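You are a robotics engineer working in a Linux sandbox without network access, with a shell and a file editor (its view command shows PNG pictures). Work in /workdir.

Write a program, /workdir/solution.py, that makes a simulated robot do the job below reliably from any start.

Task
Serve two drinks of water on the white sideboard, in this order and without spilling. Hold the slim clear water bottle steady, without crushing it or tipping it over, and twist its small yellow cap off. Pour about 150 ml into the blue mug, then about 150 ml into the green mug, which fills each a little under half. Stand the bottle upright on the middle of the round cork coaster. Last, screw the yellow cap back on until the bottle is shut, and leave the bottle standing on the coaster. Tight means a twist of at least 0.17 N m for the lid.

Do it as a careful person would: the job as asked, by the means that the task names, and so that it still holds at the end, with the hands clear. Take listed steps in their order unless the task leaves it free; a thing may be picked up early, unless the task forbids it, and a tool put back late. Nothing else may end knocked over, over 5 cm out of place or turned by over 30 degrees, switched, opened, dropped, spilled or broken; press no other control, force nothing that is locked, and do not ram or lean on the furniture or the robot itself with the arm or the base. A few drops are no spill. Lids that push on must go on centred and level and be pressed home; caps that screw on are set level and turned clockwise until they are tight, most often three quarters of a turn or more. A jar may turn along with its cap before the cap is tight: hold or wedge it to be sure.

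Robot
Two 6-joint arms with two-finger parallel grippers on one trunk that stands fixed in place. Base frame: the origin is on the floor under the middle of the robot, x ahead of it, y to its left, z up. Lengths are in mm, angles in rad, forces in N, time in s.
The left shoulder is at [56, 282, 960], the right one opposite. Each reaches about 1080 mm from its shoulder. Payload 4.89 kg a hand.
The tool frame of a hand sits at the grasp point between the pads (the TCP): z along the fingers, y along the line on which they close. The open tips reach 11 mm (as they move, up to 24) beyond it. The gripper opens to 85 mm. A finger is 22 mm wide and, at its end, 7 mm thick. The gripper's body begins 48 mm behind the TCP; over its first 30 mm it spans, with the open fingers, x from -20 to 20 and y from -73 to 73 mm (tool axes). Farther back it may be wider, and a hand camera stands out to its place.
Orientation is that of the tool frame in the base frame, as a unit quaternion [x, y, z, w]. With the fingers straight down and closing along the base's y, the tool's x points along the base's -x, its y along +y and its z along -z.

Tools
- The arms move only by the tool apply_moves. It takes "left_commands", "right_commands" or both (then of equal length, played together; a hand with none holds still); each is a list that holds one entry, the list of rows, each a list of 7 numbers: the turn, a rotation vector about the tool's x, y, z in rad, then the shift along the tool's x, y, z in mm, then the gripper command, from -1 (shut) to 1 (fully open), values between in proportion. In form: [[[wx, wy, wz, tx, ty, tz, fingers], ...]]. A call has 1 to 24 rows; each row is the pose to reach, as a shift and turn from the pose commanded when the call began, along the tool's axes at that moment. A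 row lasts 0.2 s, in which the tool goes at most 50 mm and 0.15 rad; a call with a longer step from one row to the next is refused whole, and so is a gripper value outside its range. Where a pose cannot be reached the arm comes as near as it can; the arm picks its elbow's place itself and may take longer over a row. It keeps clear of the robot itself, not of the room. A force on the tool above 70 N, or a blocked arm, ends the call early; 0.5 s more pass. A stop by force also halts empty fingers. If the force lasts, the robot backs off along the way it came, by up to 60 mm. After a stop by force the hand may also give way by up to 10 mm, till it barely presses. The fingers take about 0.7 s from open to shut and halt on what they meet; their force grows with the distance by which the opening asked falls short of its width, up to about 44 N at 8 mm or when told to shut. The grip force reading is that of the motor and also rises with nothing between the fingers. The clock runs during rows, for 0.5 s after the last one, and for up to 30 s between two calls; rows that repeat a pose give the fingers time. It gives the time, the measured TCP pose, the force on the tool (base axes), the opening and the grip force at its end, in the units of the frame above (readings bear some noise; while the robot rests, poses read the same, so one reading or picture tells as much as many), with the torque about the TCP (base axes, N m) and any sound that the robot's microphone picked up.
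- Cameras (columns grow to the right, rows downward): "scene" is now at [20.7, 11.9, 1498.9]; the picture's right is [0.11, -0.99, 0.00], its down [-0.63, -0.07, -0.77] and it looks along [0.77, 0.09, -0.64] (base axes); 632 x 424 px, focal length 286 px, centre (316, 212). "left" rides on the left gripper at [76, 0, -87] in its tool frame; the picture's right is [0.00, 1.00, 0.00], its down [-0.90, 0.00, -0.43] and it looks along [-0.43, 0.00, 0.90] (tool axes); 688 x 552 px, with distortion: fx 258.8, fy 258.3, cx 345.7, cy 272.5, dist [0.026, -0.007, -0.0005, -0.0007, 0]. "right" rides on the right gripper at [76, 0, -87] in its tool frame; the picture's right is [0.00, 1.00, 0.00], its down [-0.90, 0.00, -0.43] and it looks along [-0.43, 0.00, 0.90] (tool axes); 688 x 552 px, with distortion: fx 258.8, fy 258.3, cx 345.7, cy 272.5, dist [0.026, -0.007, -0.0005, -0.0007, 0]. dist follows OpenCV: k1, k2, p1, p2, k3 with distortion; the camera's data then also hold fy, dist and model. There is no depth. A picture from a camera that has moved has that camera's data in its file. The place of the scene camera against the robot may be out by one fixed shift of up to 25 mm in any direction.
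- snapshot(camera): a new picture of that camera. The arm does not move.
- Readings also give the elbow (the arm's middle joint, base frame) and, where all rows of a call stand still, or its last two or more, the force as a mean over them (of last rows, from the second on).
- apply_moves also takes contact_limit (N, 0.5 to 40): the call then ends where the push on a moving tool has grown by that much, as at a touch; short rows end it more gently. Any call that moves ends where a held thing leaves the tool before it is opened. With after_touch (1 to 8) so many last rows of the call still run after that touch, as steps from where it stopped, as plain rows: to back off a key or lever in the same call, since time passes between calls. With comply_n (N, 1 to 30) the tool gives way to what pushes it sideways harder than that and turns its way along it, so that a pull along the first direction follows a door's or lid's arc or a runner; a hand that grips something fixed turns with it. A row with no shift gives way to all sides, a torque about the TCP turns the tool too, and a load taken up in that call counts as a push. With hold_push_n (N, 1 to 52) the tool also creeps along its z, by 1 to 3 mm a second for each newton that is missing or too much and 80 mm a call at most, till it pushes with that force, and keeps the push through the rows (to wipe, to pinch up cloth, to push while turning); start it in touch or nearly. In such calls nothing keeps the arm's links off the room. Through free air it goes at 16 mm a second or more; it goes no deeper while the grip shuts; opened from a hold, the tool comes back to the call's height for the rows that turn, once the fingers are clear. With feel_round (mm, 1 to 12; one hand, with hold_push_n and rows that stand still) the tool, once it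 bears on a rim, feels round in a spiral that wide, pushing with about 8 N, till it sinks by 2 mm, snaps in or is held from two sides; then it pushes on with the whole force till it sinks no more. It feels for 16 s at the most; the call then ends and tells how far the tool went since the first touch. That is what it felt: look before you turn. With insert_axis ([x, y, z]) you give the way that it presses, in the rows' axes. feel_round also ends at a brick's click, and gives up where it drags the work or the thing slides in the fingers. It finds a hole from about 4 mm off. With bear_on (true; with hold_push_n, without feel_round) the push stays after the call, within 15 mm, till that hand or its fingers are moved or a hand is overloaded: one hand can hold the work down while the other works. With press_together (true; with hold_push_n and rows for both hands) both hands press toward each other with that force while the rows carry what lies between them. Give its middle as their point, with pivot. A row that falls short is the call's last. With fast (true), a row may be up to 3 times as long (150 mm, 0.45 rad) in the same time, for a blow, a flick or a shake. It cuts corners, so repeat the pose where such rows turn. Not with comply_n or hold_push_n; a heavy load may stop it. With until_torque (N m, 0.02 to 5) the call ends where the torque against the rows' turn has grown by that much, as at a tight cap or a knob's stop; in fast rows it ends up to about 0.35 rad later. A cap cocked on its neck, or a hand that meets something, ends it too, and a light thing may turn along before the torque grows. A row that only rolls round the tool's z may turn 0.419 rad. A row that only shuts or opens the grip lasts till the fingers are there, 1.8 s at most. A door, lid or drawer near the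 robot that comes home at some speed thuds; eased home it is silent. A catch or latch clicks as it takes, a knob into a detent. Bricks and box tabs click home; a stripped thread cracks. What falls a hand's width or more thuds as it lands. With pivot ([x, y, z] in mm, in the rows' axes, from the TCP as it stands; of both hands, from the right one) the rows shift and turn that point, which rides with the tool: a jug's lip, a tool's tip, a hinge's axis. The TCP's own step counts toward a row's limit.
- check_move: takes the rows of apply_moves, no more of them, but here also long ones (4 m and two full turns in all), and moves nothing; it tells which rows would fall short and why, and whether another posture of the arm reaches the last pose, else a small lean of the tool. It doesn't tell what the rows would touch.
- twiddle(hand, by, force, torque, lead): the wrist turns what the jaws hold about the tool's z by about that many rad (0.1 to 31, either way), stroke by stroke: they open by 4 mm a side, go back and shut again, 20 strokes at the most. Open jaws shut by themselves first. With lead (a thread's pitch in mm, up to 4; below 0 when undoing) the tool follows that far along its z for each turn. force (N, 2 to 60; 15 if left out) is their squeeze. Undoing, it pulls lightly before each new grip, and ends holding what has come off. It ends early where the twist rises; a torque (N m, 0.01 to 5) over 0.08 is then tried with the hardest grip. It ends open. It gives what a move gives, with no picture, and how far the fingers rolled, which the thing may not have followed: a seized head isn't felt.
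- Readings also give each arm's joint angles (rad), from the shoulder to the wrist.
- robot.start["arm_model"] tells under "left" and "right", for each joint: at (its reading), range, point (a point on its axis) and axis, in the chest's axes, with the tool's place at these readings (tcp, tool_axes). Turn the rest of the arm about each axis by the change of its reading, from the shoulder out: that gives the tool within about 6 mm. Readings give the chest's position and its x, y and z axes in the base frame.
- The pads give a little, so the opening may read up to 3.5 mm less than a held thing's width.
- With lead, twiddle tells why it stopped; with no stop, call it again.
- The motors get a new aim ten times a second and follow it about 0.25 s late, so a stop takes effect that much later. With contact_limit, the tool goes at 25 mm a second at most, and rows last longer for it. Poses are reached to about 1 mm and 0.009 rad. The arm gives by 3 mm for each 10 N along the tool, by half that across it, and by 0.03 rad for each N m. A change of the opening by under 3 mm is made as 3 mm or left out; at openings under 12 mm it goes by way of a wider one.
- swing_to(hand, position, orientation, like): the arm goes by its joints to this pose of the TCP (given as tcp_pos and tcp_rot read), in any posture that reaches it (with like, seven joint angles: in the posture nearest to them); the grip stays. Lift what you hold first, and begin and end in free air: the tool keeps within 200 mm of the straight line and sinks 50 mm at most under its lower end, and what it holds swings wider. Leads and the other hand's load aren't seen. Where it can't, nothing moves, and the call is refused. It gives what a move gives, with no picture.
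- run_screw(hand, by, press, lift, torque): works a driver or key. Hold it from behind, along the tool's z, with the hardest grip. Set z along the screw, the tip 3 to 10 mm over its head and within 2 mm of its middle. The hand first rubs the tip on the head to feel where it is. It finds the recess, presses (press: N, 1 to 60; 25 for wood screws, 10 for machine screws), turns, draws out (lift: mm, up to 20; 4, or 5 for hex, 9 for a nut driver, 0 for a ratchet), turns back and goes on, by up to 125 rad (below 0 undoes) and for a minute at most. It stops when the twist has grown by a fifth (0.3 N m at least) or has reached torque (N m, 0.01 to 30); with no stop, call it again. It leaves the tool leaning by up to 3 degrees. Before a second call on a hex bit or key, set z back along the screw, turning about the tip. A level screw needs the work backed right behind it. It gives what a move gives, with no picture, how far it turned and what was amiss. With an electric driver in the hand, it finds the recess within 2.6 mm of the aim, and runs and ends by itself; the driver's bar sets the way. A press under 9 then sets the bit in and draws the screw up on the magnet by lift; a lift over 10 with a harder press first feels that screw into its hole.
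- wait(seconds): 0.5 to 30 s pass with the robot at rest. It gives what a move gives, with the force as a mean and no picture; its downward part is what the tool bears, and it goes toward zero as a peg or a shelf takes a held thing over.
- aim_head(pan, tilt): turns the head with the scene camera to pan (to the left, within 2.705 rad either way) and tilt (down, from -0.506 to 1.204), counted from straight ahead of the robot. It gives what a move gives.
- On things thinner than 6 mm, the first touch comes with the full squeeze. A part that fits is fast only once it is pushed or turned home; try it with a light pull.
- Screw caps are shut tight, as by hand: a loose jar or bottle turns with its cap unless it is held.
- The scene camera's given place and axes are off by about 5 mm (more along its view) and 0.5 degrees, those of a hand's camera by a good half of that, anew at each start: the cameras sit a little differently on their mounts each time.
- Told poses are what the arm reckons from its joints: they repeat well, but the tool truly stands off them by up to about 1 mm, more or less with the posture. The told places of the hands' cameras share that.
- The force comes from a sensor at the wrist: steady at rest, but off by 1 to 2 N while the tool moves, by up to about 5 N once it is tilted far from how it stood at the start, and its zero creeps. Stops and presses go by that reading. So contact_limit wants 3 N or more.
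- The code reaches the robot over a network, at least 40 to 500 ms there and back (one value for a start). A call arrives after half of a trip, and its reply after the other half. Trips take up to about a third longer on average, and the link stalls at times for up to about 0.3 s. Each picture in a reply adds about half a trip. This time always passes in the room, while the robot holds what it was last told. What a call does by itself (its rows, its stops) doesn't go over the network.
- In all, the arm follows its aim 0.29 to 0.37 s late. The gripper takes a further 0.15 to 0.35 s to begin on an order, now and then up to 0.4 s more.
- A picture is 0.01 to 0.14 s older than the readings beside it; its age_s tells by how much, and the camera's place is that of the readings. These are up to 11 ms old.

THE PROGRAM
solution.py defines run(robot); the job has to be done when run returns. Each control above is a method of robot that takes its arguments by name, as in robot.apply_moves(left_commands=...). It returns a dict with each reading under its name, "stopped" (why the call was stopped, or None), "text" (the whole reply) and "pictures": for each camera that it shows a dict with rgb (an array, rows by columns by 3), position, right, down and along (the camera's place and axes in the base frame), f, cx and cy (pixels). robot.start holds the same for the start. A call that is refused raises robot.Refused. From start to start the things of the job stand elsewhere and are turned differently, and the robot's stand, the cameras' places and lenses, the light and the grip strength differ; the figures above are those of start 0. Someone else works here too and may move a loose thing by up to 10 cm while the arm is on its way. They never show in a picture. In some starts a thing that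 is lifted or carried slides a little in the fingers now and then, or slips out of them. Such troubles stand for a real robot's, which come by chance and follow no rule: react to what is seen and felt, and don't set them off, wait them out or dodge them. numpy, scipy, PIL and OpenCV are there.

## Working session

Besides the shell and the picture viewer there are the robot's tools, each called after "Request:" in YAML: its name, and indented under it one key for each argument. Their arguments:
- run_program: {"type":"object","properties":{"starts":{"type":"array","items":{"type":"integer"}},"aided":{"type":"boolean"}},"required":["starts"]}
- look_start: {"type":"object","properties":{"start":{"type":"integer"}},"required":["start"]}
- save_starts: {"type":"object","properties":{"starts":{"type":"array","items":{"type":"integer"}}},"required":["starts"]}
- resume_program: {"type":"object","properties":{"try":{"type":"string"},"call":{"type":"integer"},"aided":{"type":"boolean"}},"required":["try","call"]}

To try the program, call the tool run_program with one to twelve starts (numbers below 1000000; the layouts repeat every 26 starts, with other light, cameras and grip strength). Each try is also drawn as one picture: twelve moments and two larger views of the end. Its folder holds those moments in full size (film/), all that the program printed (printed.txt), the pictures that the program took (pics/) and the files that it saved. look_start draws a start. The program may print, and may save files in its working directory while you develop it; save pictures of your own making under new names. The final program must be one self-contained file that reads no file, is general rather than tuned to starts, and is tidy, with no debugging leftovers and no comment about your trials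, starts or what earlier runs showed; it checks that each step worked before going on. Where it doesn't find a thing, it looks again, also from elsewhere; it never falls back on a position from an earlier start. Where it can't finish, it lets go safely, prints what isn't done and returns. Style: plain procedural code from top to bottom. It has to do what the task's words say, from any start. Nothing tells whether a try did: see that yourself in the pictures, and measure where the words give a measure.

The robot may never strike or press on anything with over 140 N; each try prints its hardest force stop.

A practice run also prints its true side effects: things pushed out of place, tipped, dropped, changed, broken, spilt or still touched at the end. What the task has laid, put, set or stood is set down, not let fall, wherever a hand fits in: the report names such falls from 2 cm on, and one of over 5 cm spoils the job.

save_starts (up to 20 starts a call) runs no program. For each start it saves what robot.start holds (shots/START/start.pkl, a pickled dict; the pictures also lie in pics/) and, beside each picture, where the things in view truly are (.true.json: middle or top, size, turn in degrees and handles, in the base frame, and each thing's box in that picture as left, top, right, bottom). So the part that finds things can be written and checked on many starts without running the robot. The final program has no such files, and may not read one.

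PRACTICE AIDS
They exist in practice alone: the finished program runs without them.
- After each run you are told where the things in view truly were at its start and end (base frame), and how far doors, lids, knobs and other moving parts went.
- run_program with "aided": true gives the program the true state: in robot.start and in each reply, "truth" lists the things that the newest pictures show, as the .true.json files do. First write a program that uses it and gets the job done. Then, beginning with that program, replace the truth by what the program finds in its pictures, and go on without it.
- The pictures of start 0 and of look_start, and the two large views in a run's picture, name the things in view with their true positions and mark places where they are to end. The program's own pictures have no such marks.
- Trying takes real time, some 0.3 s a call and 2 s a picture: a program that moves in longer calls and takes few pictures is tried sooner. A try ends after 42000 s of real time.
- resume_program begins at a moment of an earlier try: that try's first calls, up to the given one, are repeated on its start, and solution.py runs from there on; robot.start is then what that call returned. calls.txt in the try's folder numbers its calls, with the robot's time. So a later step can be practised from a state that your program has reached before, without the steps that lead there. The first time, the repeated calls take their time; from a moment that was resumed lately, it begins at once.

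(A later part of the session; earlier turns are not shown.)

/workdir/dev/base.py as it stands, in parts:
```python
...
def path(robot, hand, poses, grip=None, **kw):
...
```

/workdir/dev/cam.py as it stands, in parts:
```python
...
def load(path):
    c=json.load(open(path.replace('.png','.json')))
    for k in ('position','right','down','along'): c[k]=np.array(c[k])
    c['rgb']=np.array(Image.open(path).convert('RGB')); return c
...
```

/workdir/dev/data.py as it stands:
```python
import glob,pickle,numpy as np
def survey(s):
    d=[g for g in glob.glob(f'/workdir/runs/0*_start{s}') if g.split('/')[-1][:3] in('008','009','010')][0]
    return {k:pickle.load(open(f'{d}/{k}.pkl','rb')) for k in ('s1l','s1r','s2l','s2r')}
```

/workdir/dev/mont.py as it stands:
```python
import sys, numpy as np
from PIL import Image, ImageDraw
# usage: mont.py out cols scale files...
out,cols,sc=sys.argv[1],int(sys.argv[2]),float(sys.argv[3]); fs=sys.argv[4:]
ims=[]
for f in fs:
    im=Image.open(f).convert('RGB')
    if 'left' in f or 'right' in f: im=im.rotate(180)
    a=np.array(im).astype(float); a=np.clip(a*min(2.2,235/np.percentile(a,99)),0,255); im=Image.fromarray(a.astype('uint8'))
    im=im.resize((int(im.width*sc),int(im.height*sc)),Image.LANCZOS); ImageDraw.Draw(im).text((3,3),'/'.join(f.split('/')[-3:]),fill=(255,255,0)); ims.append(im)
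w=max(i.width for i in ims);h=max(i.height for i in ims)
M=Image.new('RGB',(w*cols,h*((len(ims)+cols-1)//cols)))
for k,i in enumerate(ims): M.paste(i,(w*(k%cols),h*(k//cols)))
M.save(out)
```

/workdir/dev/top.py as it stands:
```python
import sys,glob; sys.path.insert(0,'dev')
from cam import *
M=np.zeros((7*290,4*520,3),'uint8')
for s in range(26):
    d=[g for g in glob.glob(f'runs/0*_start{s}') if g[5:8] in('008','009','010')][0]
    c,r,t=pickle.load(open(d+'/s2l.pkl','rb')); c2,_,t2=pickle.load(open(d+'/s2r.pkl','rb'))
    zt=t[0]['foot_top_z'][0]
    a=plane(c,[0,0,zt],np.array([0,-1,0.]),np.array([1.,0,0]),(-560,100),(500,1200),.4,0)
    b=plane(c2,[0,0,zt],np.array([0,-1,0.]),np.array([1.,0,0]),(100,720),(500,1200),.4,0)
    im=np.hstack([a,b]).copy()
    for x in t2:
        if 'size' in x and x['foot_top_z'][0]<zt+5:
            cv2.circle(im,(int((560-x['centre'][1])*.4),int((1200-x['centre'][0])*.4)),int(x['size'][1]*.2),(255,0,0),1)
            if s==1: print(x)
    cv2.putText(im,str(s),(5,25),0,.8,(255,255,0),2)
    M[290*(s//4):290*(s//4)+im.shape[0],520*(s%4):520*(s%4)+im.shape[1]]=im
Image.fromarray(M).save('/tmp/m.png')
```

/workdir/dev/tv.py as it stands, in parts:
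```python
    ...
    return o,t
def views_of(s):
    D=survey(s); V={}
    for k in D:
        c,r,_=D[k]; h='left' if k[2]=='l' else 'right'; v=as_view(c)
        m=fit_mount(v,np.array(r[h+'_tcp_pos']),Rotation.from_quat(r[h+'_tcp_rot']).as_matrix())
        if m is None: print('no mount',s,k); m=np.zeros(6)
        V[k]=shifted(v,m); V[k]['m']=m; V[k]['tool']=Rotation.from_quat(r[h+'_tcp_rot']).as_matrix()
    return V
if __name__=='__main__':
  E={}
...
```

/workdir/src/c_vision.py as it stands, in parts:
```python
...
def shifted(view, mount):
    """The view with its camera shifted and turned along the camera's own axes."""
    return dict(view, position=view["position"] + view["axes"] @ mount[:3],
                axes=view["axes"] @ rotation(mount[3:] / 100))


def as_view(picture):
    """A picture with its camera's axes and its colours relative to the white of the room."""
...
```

```bash
cd /workdir && python3 dev/top.py >/dev/null; cat dev/cam.py; python3 dev/mont.py /tmp/m2.png 3 0.8 runs/008_start{1,6}/pics/{000_scene,002_left,003_right}.png runs/009_start{12,23}/pics/{000_scene,002_left,003_right}.png
```

```text
import numpy as np, cv2, pickle, json
from PIL import Image
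def project(c, P):
    d = np.asarray(P,float) - c['position']
    z = d @ c['along']; x = d @ c['right'] / z; y = d @ c['down'] / z
    if 'dist' in c:
        k1,k2,p1,p2,k3 = c['dist']; r2=np.minimum(x*x+y*y,5)
        f = 1+k1*r2+k2*r2**2+k3*r2**3
        x,y = x*f+2*p1*x*y+p2*(r2+2*x*x), y*f+p1*(r2+2*y*y)+2*p2*x*y
    return np.stack([c['cx']+c['f']*x, c['cy']+c.get('fy',c['f'])*y],-1)
def load(path):
    c=json.load(open(path.replace('.png','.json')))
    for k in ('position','right','down','along'): c[k]=np.array(c[k])
    c['rgb']=np.array(Image.open(path).convert('RGB')); return c
def plane(c,o,u,v,ur,vr,sc,grid=10,gain=None):
    a,b=np.meshgrid(np.arange(ur[0],ur[1],1/sc),np.arange(vr[1],vr[0],-1/sc))
    P=np.array(o)+a[...,None]*u+b[...,None]*v
    q=project(c,P).astype('float32')
    im=cv2.remap(c['rgb'],q[...,0]-.5,q[...,1]-.5,cv2.INTER_CUBIC)
    im=np.clip(im*(gain or 235/np.percentile(im,99)),0,255).astype('uint8')
    if grid:
        ov=im.copy()
        for x in range(-2000,2000,grid):
            if ur[0]<=x<=ur[1]: cv2.line(ov,(int((x-ur[0])*sc),0),(int((x-ur[0])*sc),9999),(255,0,0),1); cv2.putText(im,str(x),(int((x-ur[0])*sc),10),0,.33,(255,255,0))
            if vr[0]<=x<=vr[1]: cv2.line(ov,(0,int((vr[1]-x)*sc)),(9999,int((vr[1]-x)*sc)),(255,0,0),1); cv2.putText(im,str(x),(0,int((vr[1]-x)*sc)),0,.33,(255,255,0))
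        im=cv2.addWeighted(im,.8,ov,.2,0)
    return im
```

View /tmp/m.png

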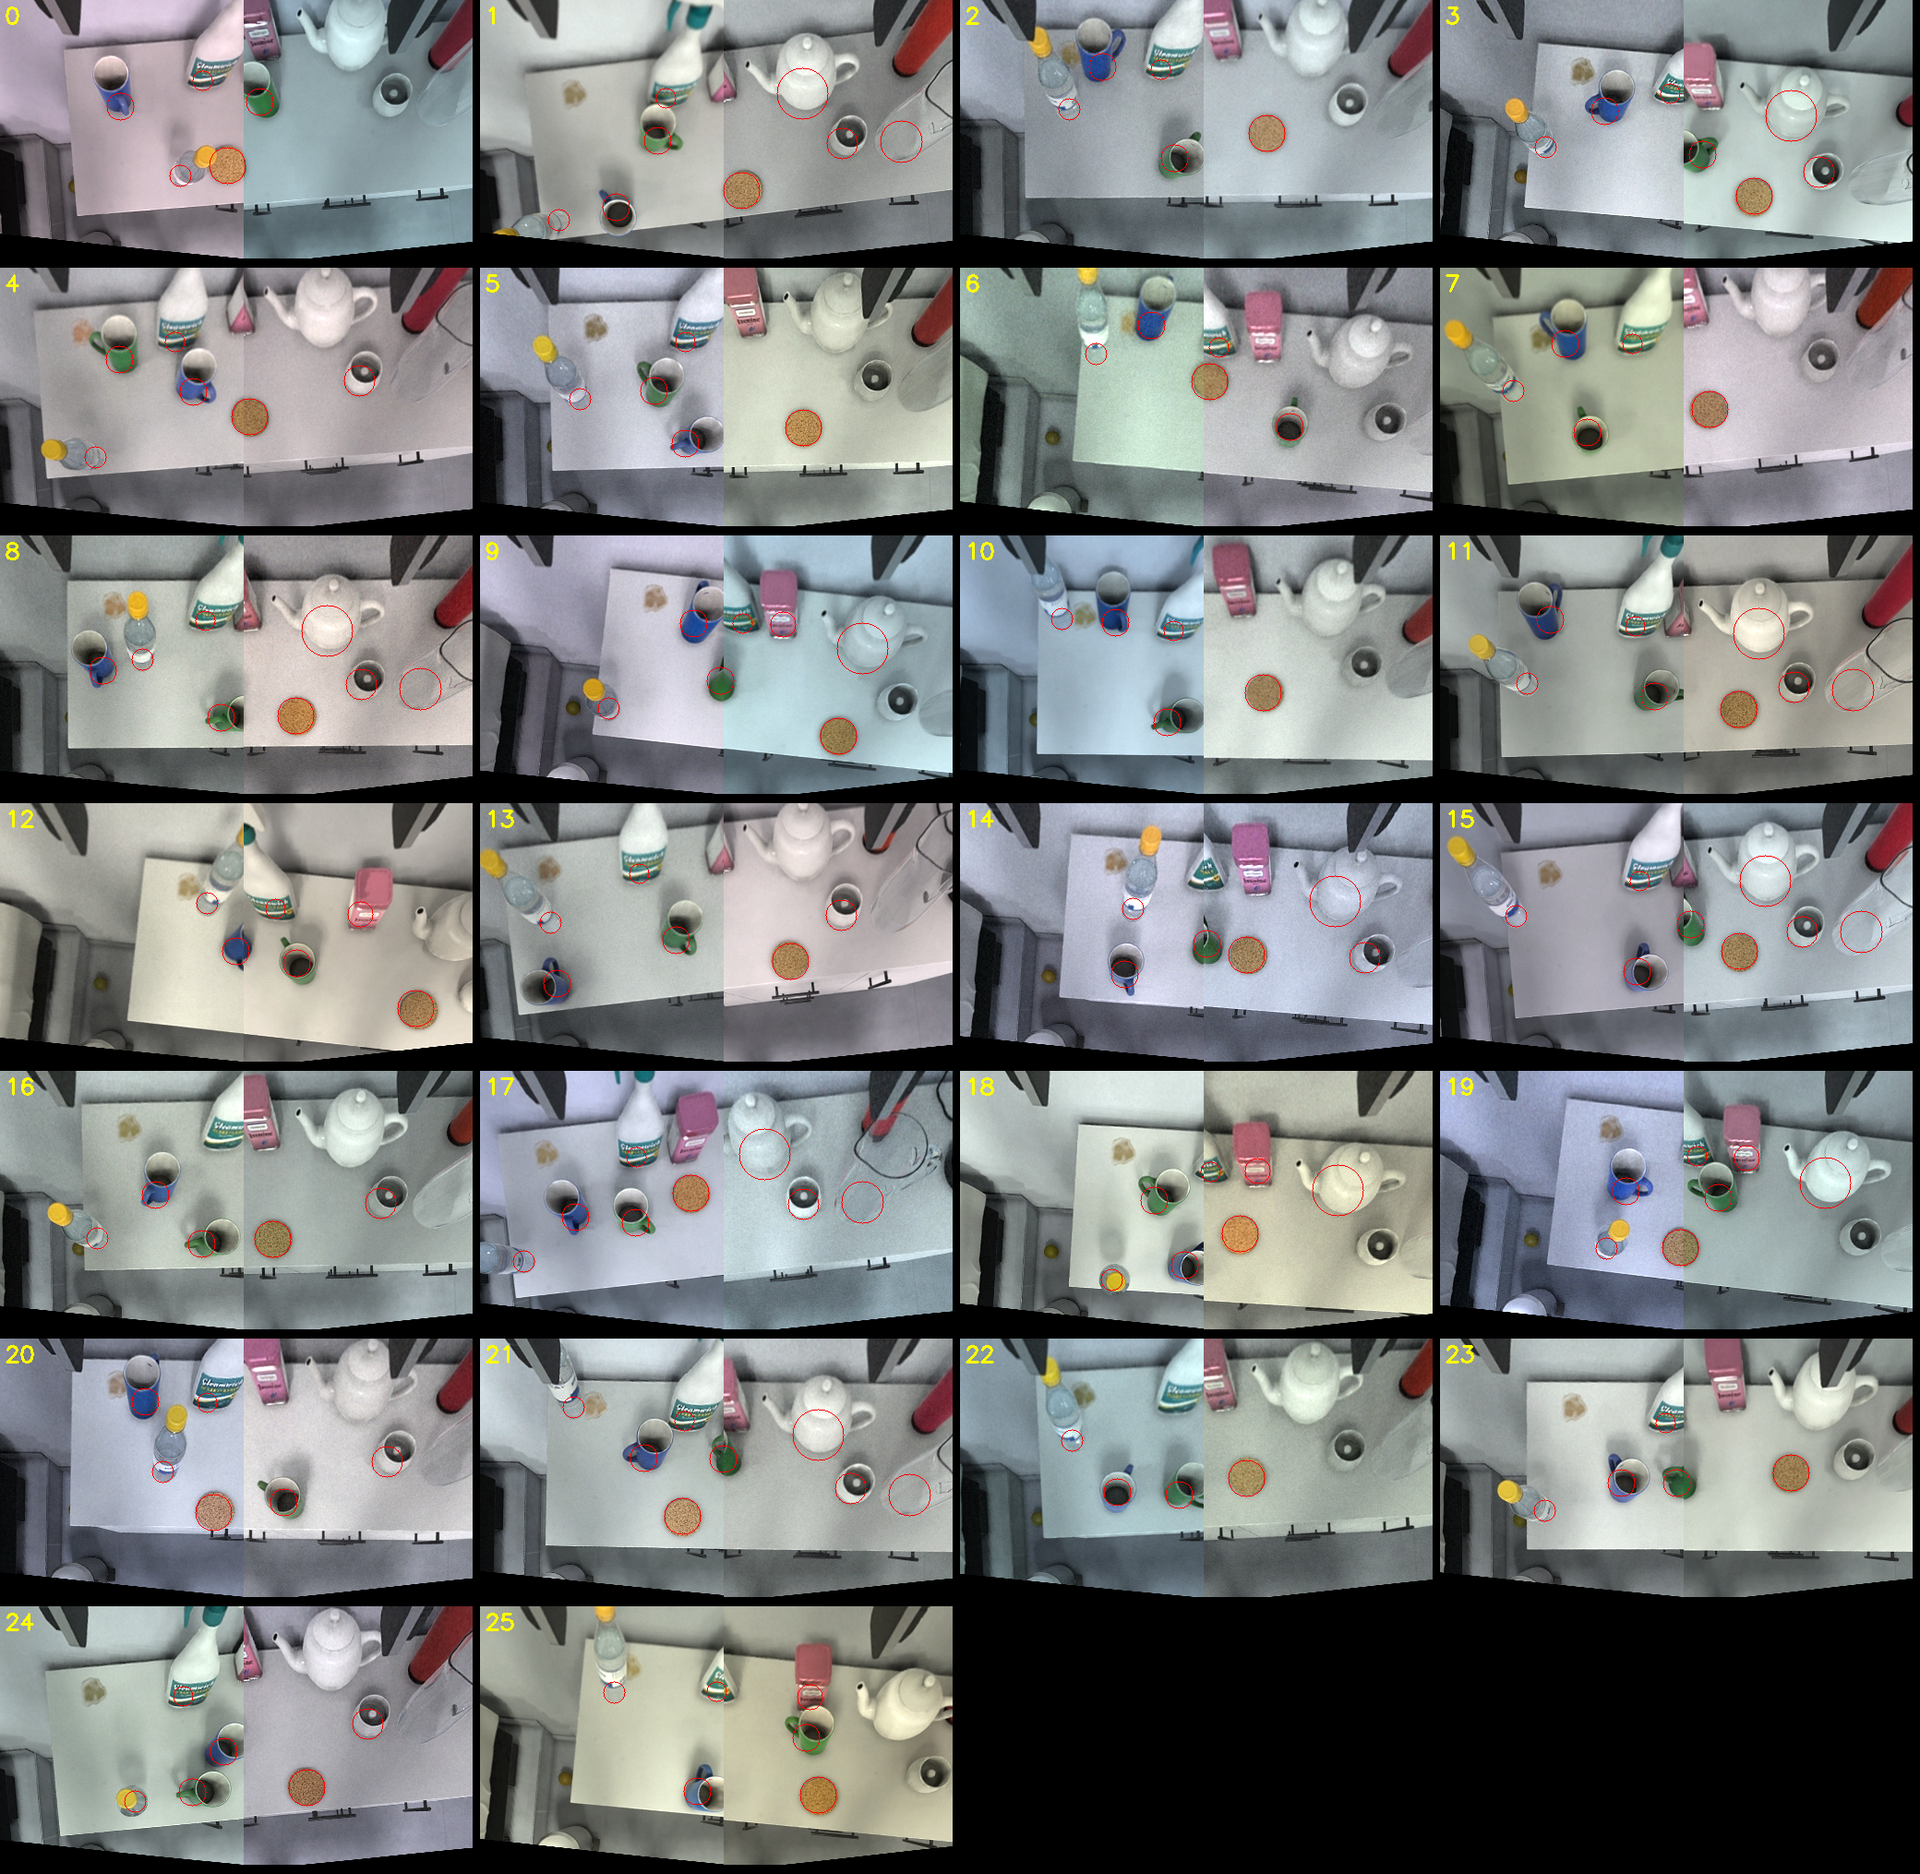

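View /tmp/m2.png

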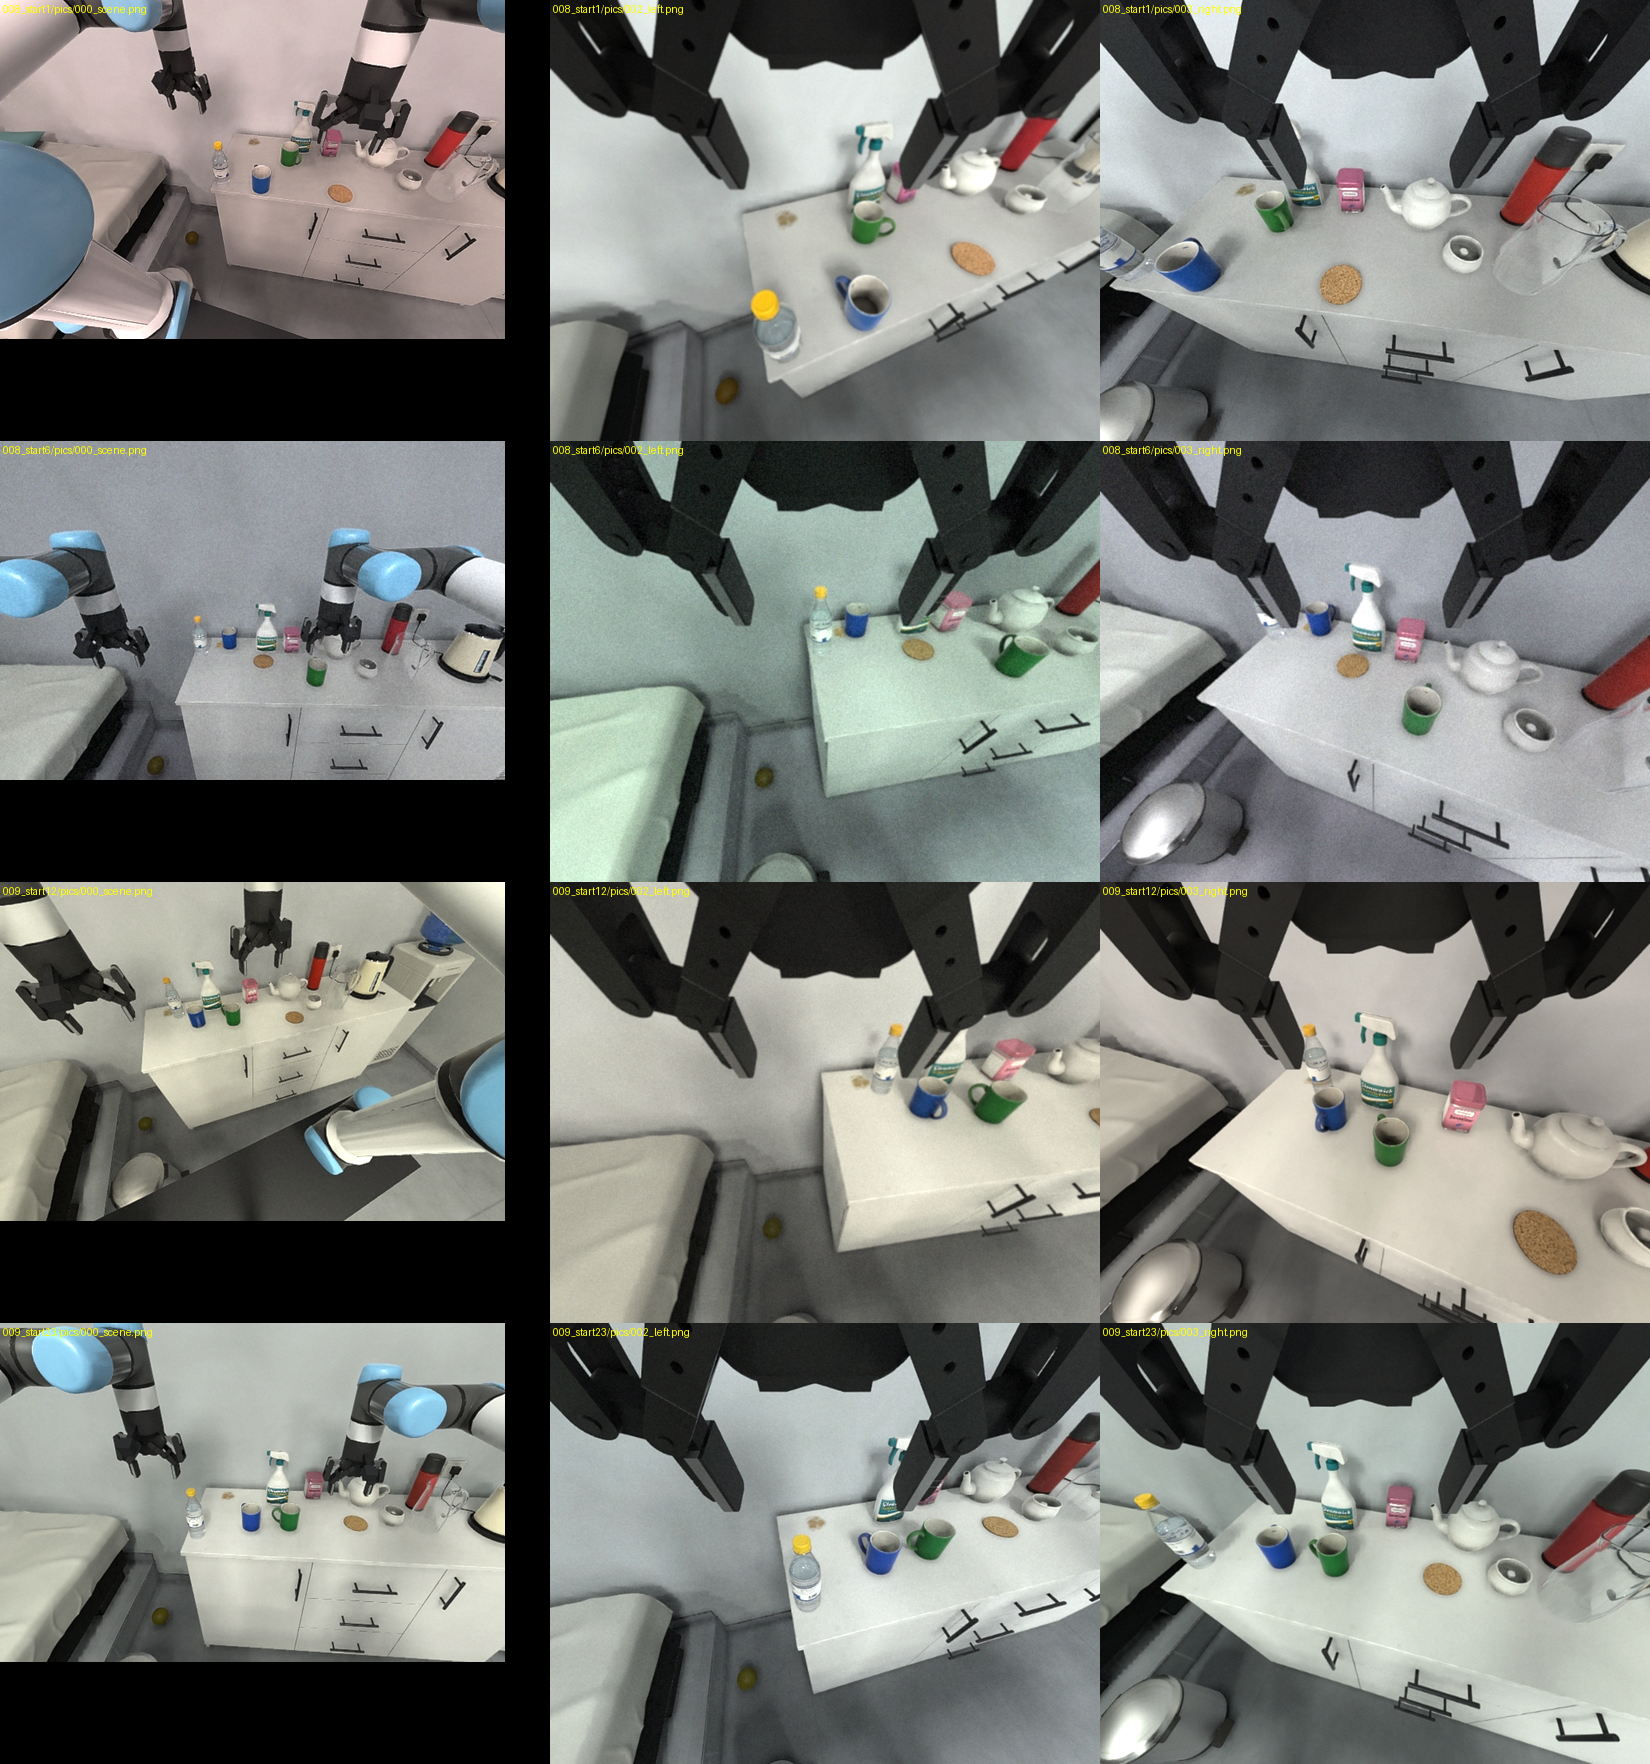

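```bash
cd /workdir && cat > dev/cache.py <<'E'
import sys; sys.path.insert(0,'dev')
from tv import *
import os
os.makedirs('/tmp/vc',exist_ok=True)
for s in range(26):
    V=views_of(s)
    st=pickle.load(open(f'shots/{s}/start.pkl','rb'))
    M={k:V[k]['m'] for k in V}
    pickle.dump(M,open(f'dev/mounts_{s}.pkl','wb'))
    if s==0: print({k:(v if k!='rgb' else 0) for k,v in st['pictures']['scene'].items()})
    if s in (1,17):
        for x in survey(s)['s2r'][2]: print(x)
E
python3 dev/cache.py; mkdir -p dev/mounts; mv dev/mounts_*.pkl dev/mounts/
```

```text
{'position': array([  20.7,   11.9, 1498.9]), 'right': array([ 0.1, -1. ,  0. ]), 'down': array([-0.6, -0.1, -0.8]), 'along': array([ 0.8,  0.1, -0.6]), 'f': 286.2, 'cx': 316.0, 'cy': 212.0, 'age_s': 0.033, 'rgb': 0}
{'name': 'still water bottle', 'centre': [603.0, 347.0, 931.0], 'size': [64.0, 64.0, 213.0], 'yaw': 160.0, 'tilt': 0, 'foot_top_z': [824.0, 1037.0]}
{'name': 'mug', 'centre': [639.0, 191.0, 872.0], 'size': [116.0, 78.0, 95.0], 'yaw': 35.0, 'tilt': 0, 'foot_top_z': [824.0, 919.0], 'handles': [[683.0, 222.0, 880.0]]}
{'name': 'mug', 'centre': [818.0, 80.0, 872.0], 'size': [116.0, 78.0, 95.0], 'yaw': -125.0, 'tilt': 0, 'foot_top_z': [824.0, 919.0], 'handles': [[788.0, 36.0, 880.0]]}
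{'name': 'coaster', 'centre': [685.0, -148.0, 827.0], 'size': [100.0, 100.0, 6.0], 'yaw': -13.0, 'tilt': 0, 'foot_top_z': [824.0, 830.0]}
{'name': 'spray bottle trigger', 'centre': [931.0, 94.0, 1049.0], 'handles': [[930.0, 100.0, 1044.0]], 'moves': 'turns', 'axis': [-0.99, -0.11, 0.0], 'pivot': [931.0, 89.0, 1072.0], 'now': -0.0, 'shut_open': [0.0, 20.0]}
{'name': 'lid', 'centre': [603.0, 347.0, 1034.0], 'size': [32.0, 32.0, 13.0], 'yaw': 160.0, 'tilt': 0, 'foot_top_z': [1028.0, 1041.0]}
{'name': 'teapot lid', 'centre': [947.0, -318.0, 953.0], 'size': [86.0, 86.0, 40.0], 'yaw': -83.0, 'tilt': 0, 'foot_top_z': [933.0, 973.0], 'handles': [[947.0, -318.0, 969.0]]}
{'name': 'spray bottle', 'centre': [935.0, 57.0, 959.0], 'size': [111.0, 58.0, 270.0], 'yaw': -83.0, 'tilt': 0, 'foot_top_z': [824.0, 1094.0]}
{'name': 'sugar bowl lid', 'centre': [812.0, -421.0, 861.0], 'size': [78.0, 78.0, 36.0], 'yaw': 7.0, 'tilt': 0, 'foot_top_z': [843.0, 879.0], 'handles': [[812.0, -421.0, 874.0]]}
{'name': 'sugar bowl', 'centre': [812.0, -421.0, 857.0], 'size': [89.0, 89.0, 65.0], 'yaw': 7.0, 'tilt': 0, 'foot_top_z': [824.0, 889.0]}
{'name': 'teapot', 'centre': [947.0, -314.0, 883.0], 'size': [253.0, 140.0, 119.0], 'yaw': -83.0, 'tilt': 0, 'foot_top_z': [824.0, 943.0], 'handles': [[961.0, -434.0, 892.0]]}
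{'name': 'water jug', 'centre': [817.0, -581.0, 929.0], 'size': [175.0, 119.0, 210.0], 'yaw': -83.0, 'tilt': 0, 'foot_top_z': [824.0, 1034.0], 'handles': [[826.0, -661.0, 958.0]]}
{'name': 'lid', 'centre': [962.0, -92.0, 931.0], 'size': [82.0, 82.0, 18.0], 'yaw': -78.0, 'tilt': 0, 'foot_top_z': [922.0, 940.0]}
{'name': 'flask cup', 'centre': [1019.0, -587.0, 1056.0], 'size': [74.0, 72.0, 66.0], 'yaw': -83.0, 'tilt': 0, 'foot_top_z': [1023.0, 1089.0]}
no mount 4 s2l
{'name': 'still water bottle', 'centre': [685.0, 441.0, 935.0], 'size': [64.0, 64.0, 213.0], 'yaw': -127.0, 'tilt': 0, 'foot_top_z': [828.0, 1041.0]}
{'name': 'mug', 'centre': [803.0, 301.0, 876.0], 'size': [116.0, 78.0, 95.0], 'yaw': -168.0, 'tilt': 0, 'foot_top_z': [828.0, 923.0], 'handles': [[751.0, 290.0, 884.0]]}
{'name': 'mug', 'centre': [790.0, 140.0, 876.0], 'size': [116.0, 78.0, 95.0], 'yaw': -131.0, 'tilt': 0, 'foot_top_z': [828.0, 923.0], 'handles': [[755.0, 100.0, 884.0]]}
{'name': 'coaster', 'centre': [868.0, -11.0, 831.0], 'size': [100.0, 100.0, 6.0], 'yaw': 13.0, 'tilt': 0, 'foot_top_z': [828.0, 834.0]}
{'name': 'spray bottle trigger', 'centre': [962.0, 173.0, 1053.0], 'handles': [[961.0, 180.0, 1048.0]], 'moves': 'turns', 'axis': [-0.99, -0.11, 0.0], 'pivot': [963.0, 169.0, 1076.0], 'now': -0.0, 'shut_open': [0.0, 20.0]}
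{'name': 'lid', 'centre': [685.0, 441.0, 1038.0], 'size': [32.0, 32.0, 13.0], 'yaw': -127.0, 'tilt': 0, 'foot_top_z': [1032.0, 1045.0]}
{'name': 'water jug', 'centre': [844.0, -476.0, 933.0], 'size': [175.0, 119.0, 210.0], 'yaw': -84.0, 'tilt': 0, 'foot_top_z': [828.0, 1038.0], 'handles': [[853.0, -555.0, 962.0]]}
{'name': 'spray bottle', 'centre': [966.0, 137.0, 963.0], 'size': [111.0, 58.0, 270.0], 'yaw': -84.0, 'tilt': 0, 'foot_top_z': [828.0, 1098.0]}
{'name': 'teapot lid', 'centre': [975.0, -213.0, 957.0], 'size': [86.0, 86.0, 40.0], 'yaw': -84.0, 'tilt': 0, 'foot_top_z': [937.0, 977.0], 'handles': [[975.0, -213.0, 973.0]]}
{'name': 'sugar bowl lid', 'centre': [840.0, -315.0, 865.0], 'size': [78.0, 78.0, 36.0], 'yaw': 6.0, 'tilt': 0, 'foot_top_z': [847.0, 883.0], 'handles': [[840.0, -315.0, 878.0]]}
{'name': 'sugar bowl', 'centre': [840.0, -315.0, 861.0], 'size': [89.0, 89.0, 65.0], 'yaw': 6.0, 'tilt': 0, 'foot_top_z': [828.0, 893.0]}
{'name': 'lid', 'centre': [990.0, 14.0, 935.0], 'size': [82.0, 82.0, 18.0], 'yaw': -79.0, 'tilt': 0, 'foot_top_z': [926.0, 944.0]}
{'name': 'flask cup', 'centre': [1049.0, -508.0, 1060.0], 'size': [74.0, 72.0, 66.0], 'yaw': -84.0, 'tilt': 0, 'foot_top_z': [1027.0, 1093.0]}
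{'name': 'teapot', 'centre': [975.0, -210.0, 888.0], 'size': [253.0, 140.0, 119.0], 'yaw': -84.0, 'tilt': 0, 'foot_top_z': [828.0, 947.0], 'handles': [[988.0, -330.0, 896.0]]}
```

```bash
cd /workdir && python3 - <<'E'
import re
s=open('dev/tv.py').read()
s=s.replace("def views_of(s):","""def views_of(s):
    D=survey(s); M=pickle.load(open(f'dev/mounts/mounts_{s}.pkl','rb')); V={k:shifted(as_view(D[k][0]),M[k]) for k in D}
    return V
def scene_of(s):
    c=pickle.load(open(f'shots/{s}/start.pkl','rb'))['pictures']['scene']
    return as_view(dict(c,fy=c['f'],dist=[0]*5))
def views_fit(s):""")
s=s[:s.index("if __name__")]
open('dev/tv.py','w').write(s)
E
cat > dev/hull.py <<'E'
from tv import *
from PIL import Image
def busy(view):
    rgb=cv2.GaussianBlur(view['rgb'],(0,0),1.0)+0.15
    g=np.log(rgb.mean(2))
    gy,gx=np.gradient(g)
    m=(np.hypot(gx,gy)>0.011)|(np.ptp(rgb,axis=2)>0.15*rgb.max(2))|(rgb.mean(2)<0.55)
    k=lambda n:cv2.getStructuringElement(cv2.MORPH_ELLIPSE,(n,n))
    m=cv2.morphologyEx(m.astype('uint8'),cv2.MORPH_OPEN,k(2))
    return cv2.morphologyEx(m,cv2.MORPH_CLOSE,k(17)).astype('float32')
if __name__=='__main__':
  ims=[]
  for s in (1,6,12,23):
    V=views_of(s); row=[]
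    for k in V:
        v=V[k]; im=np.clip(v['rgb']*200,0,255); im[...,0]+=60*busy(v); row.append(np.clip(im,0,255).astype('uint8')[::-1,::-1])
    ims.append(np.hstack(row))
  Image.fromarray(np.vstack(ims)).resize((1900,1500)).save('/tmp/m.png')
E
PYTHONPATH=dev python3 dev/hull.py
```

```text
Traceback (most recent call last):
  File "/workdir/dev/hull.py", line 1, in <module>
    from tv import *
  File "/workdir/dev/tv.py", line 3, in <module>
    exec(''.join(open(f).read() for f in sorted(glob.glob('src/[abc]_*.py'))))
    ~~~~^^^^^^^^^^^^^^^^^^^^^^^^^^^^^^^^^^^^^^^^^^^^^^^^^^^^^^^^^^^^^^^^^^^^^^
  File "<string>", line 6, in <module>
ModuleNotFoundError: No module named 'cv2'
```

View /tmp/m.png

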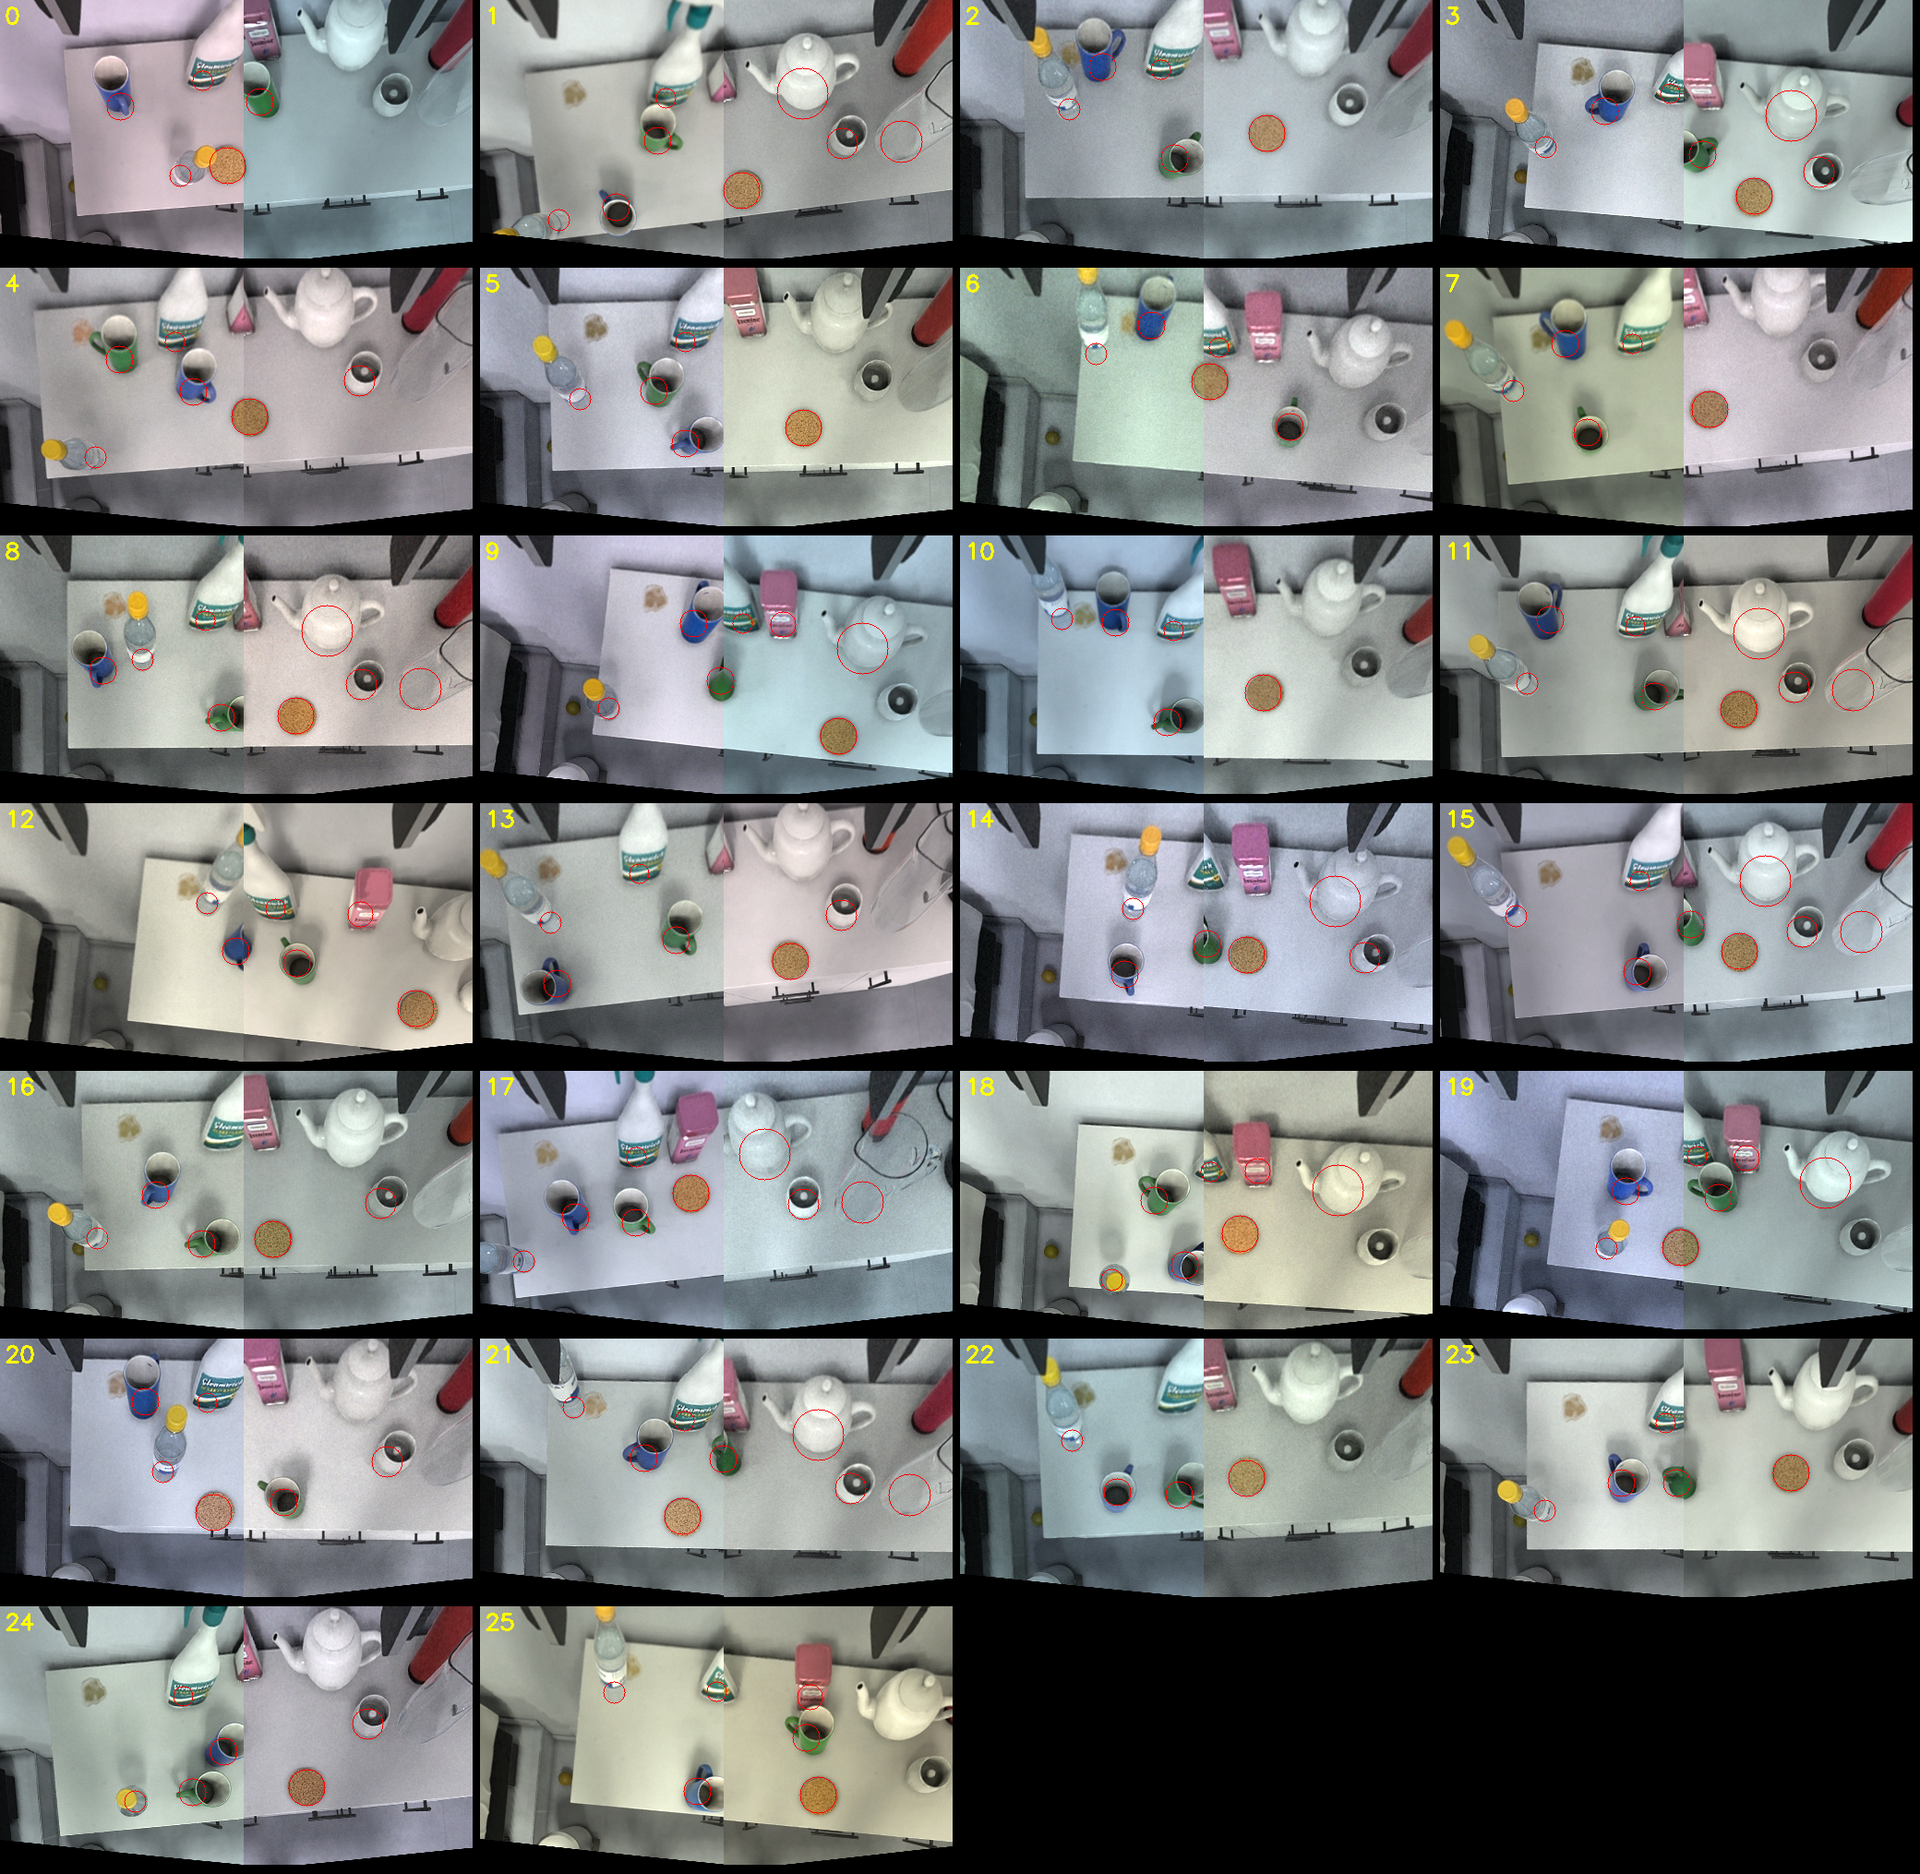

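```bash
cd /workdir; rm /tmp/m.png; python3 dev/hull.py
```

```text
(no output)
```

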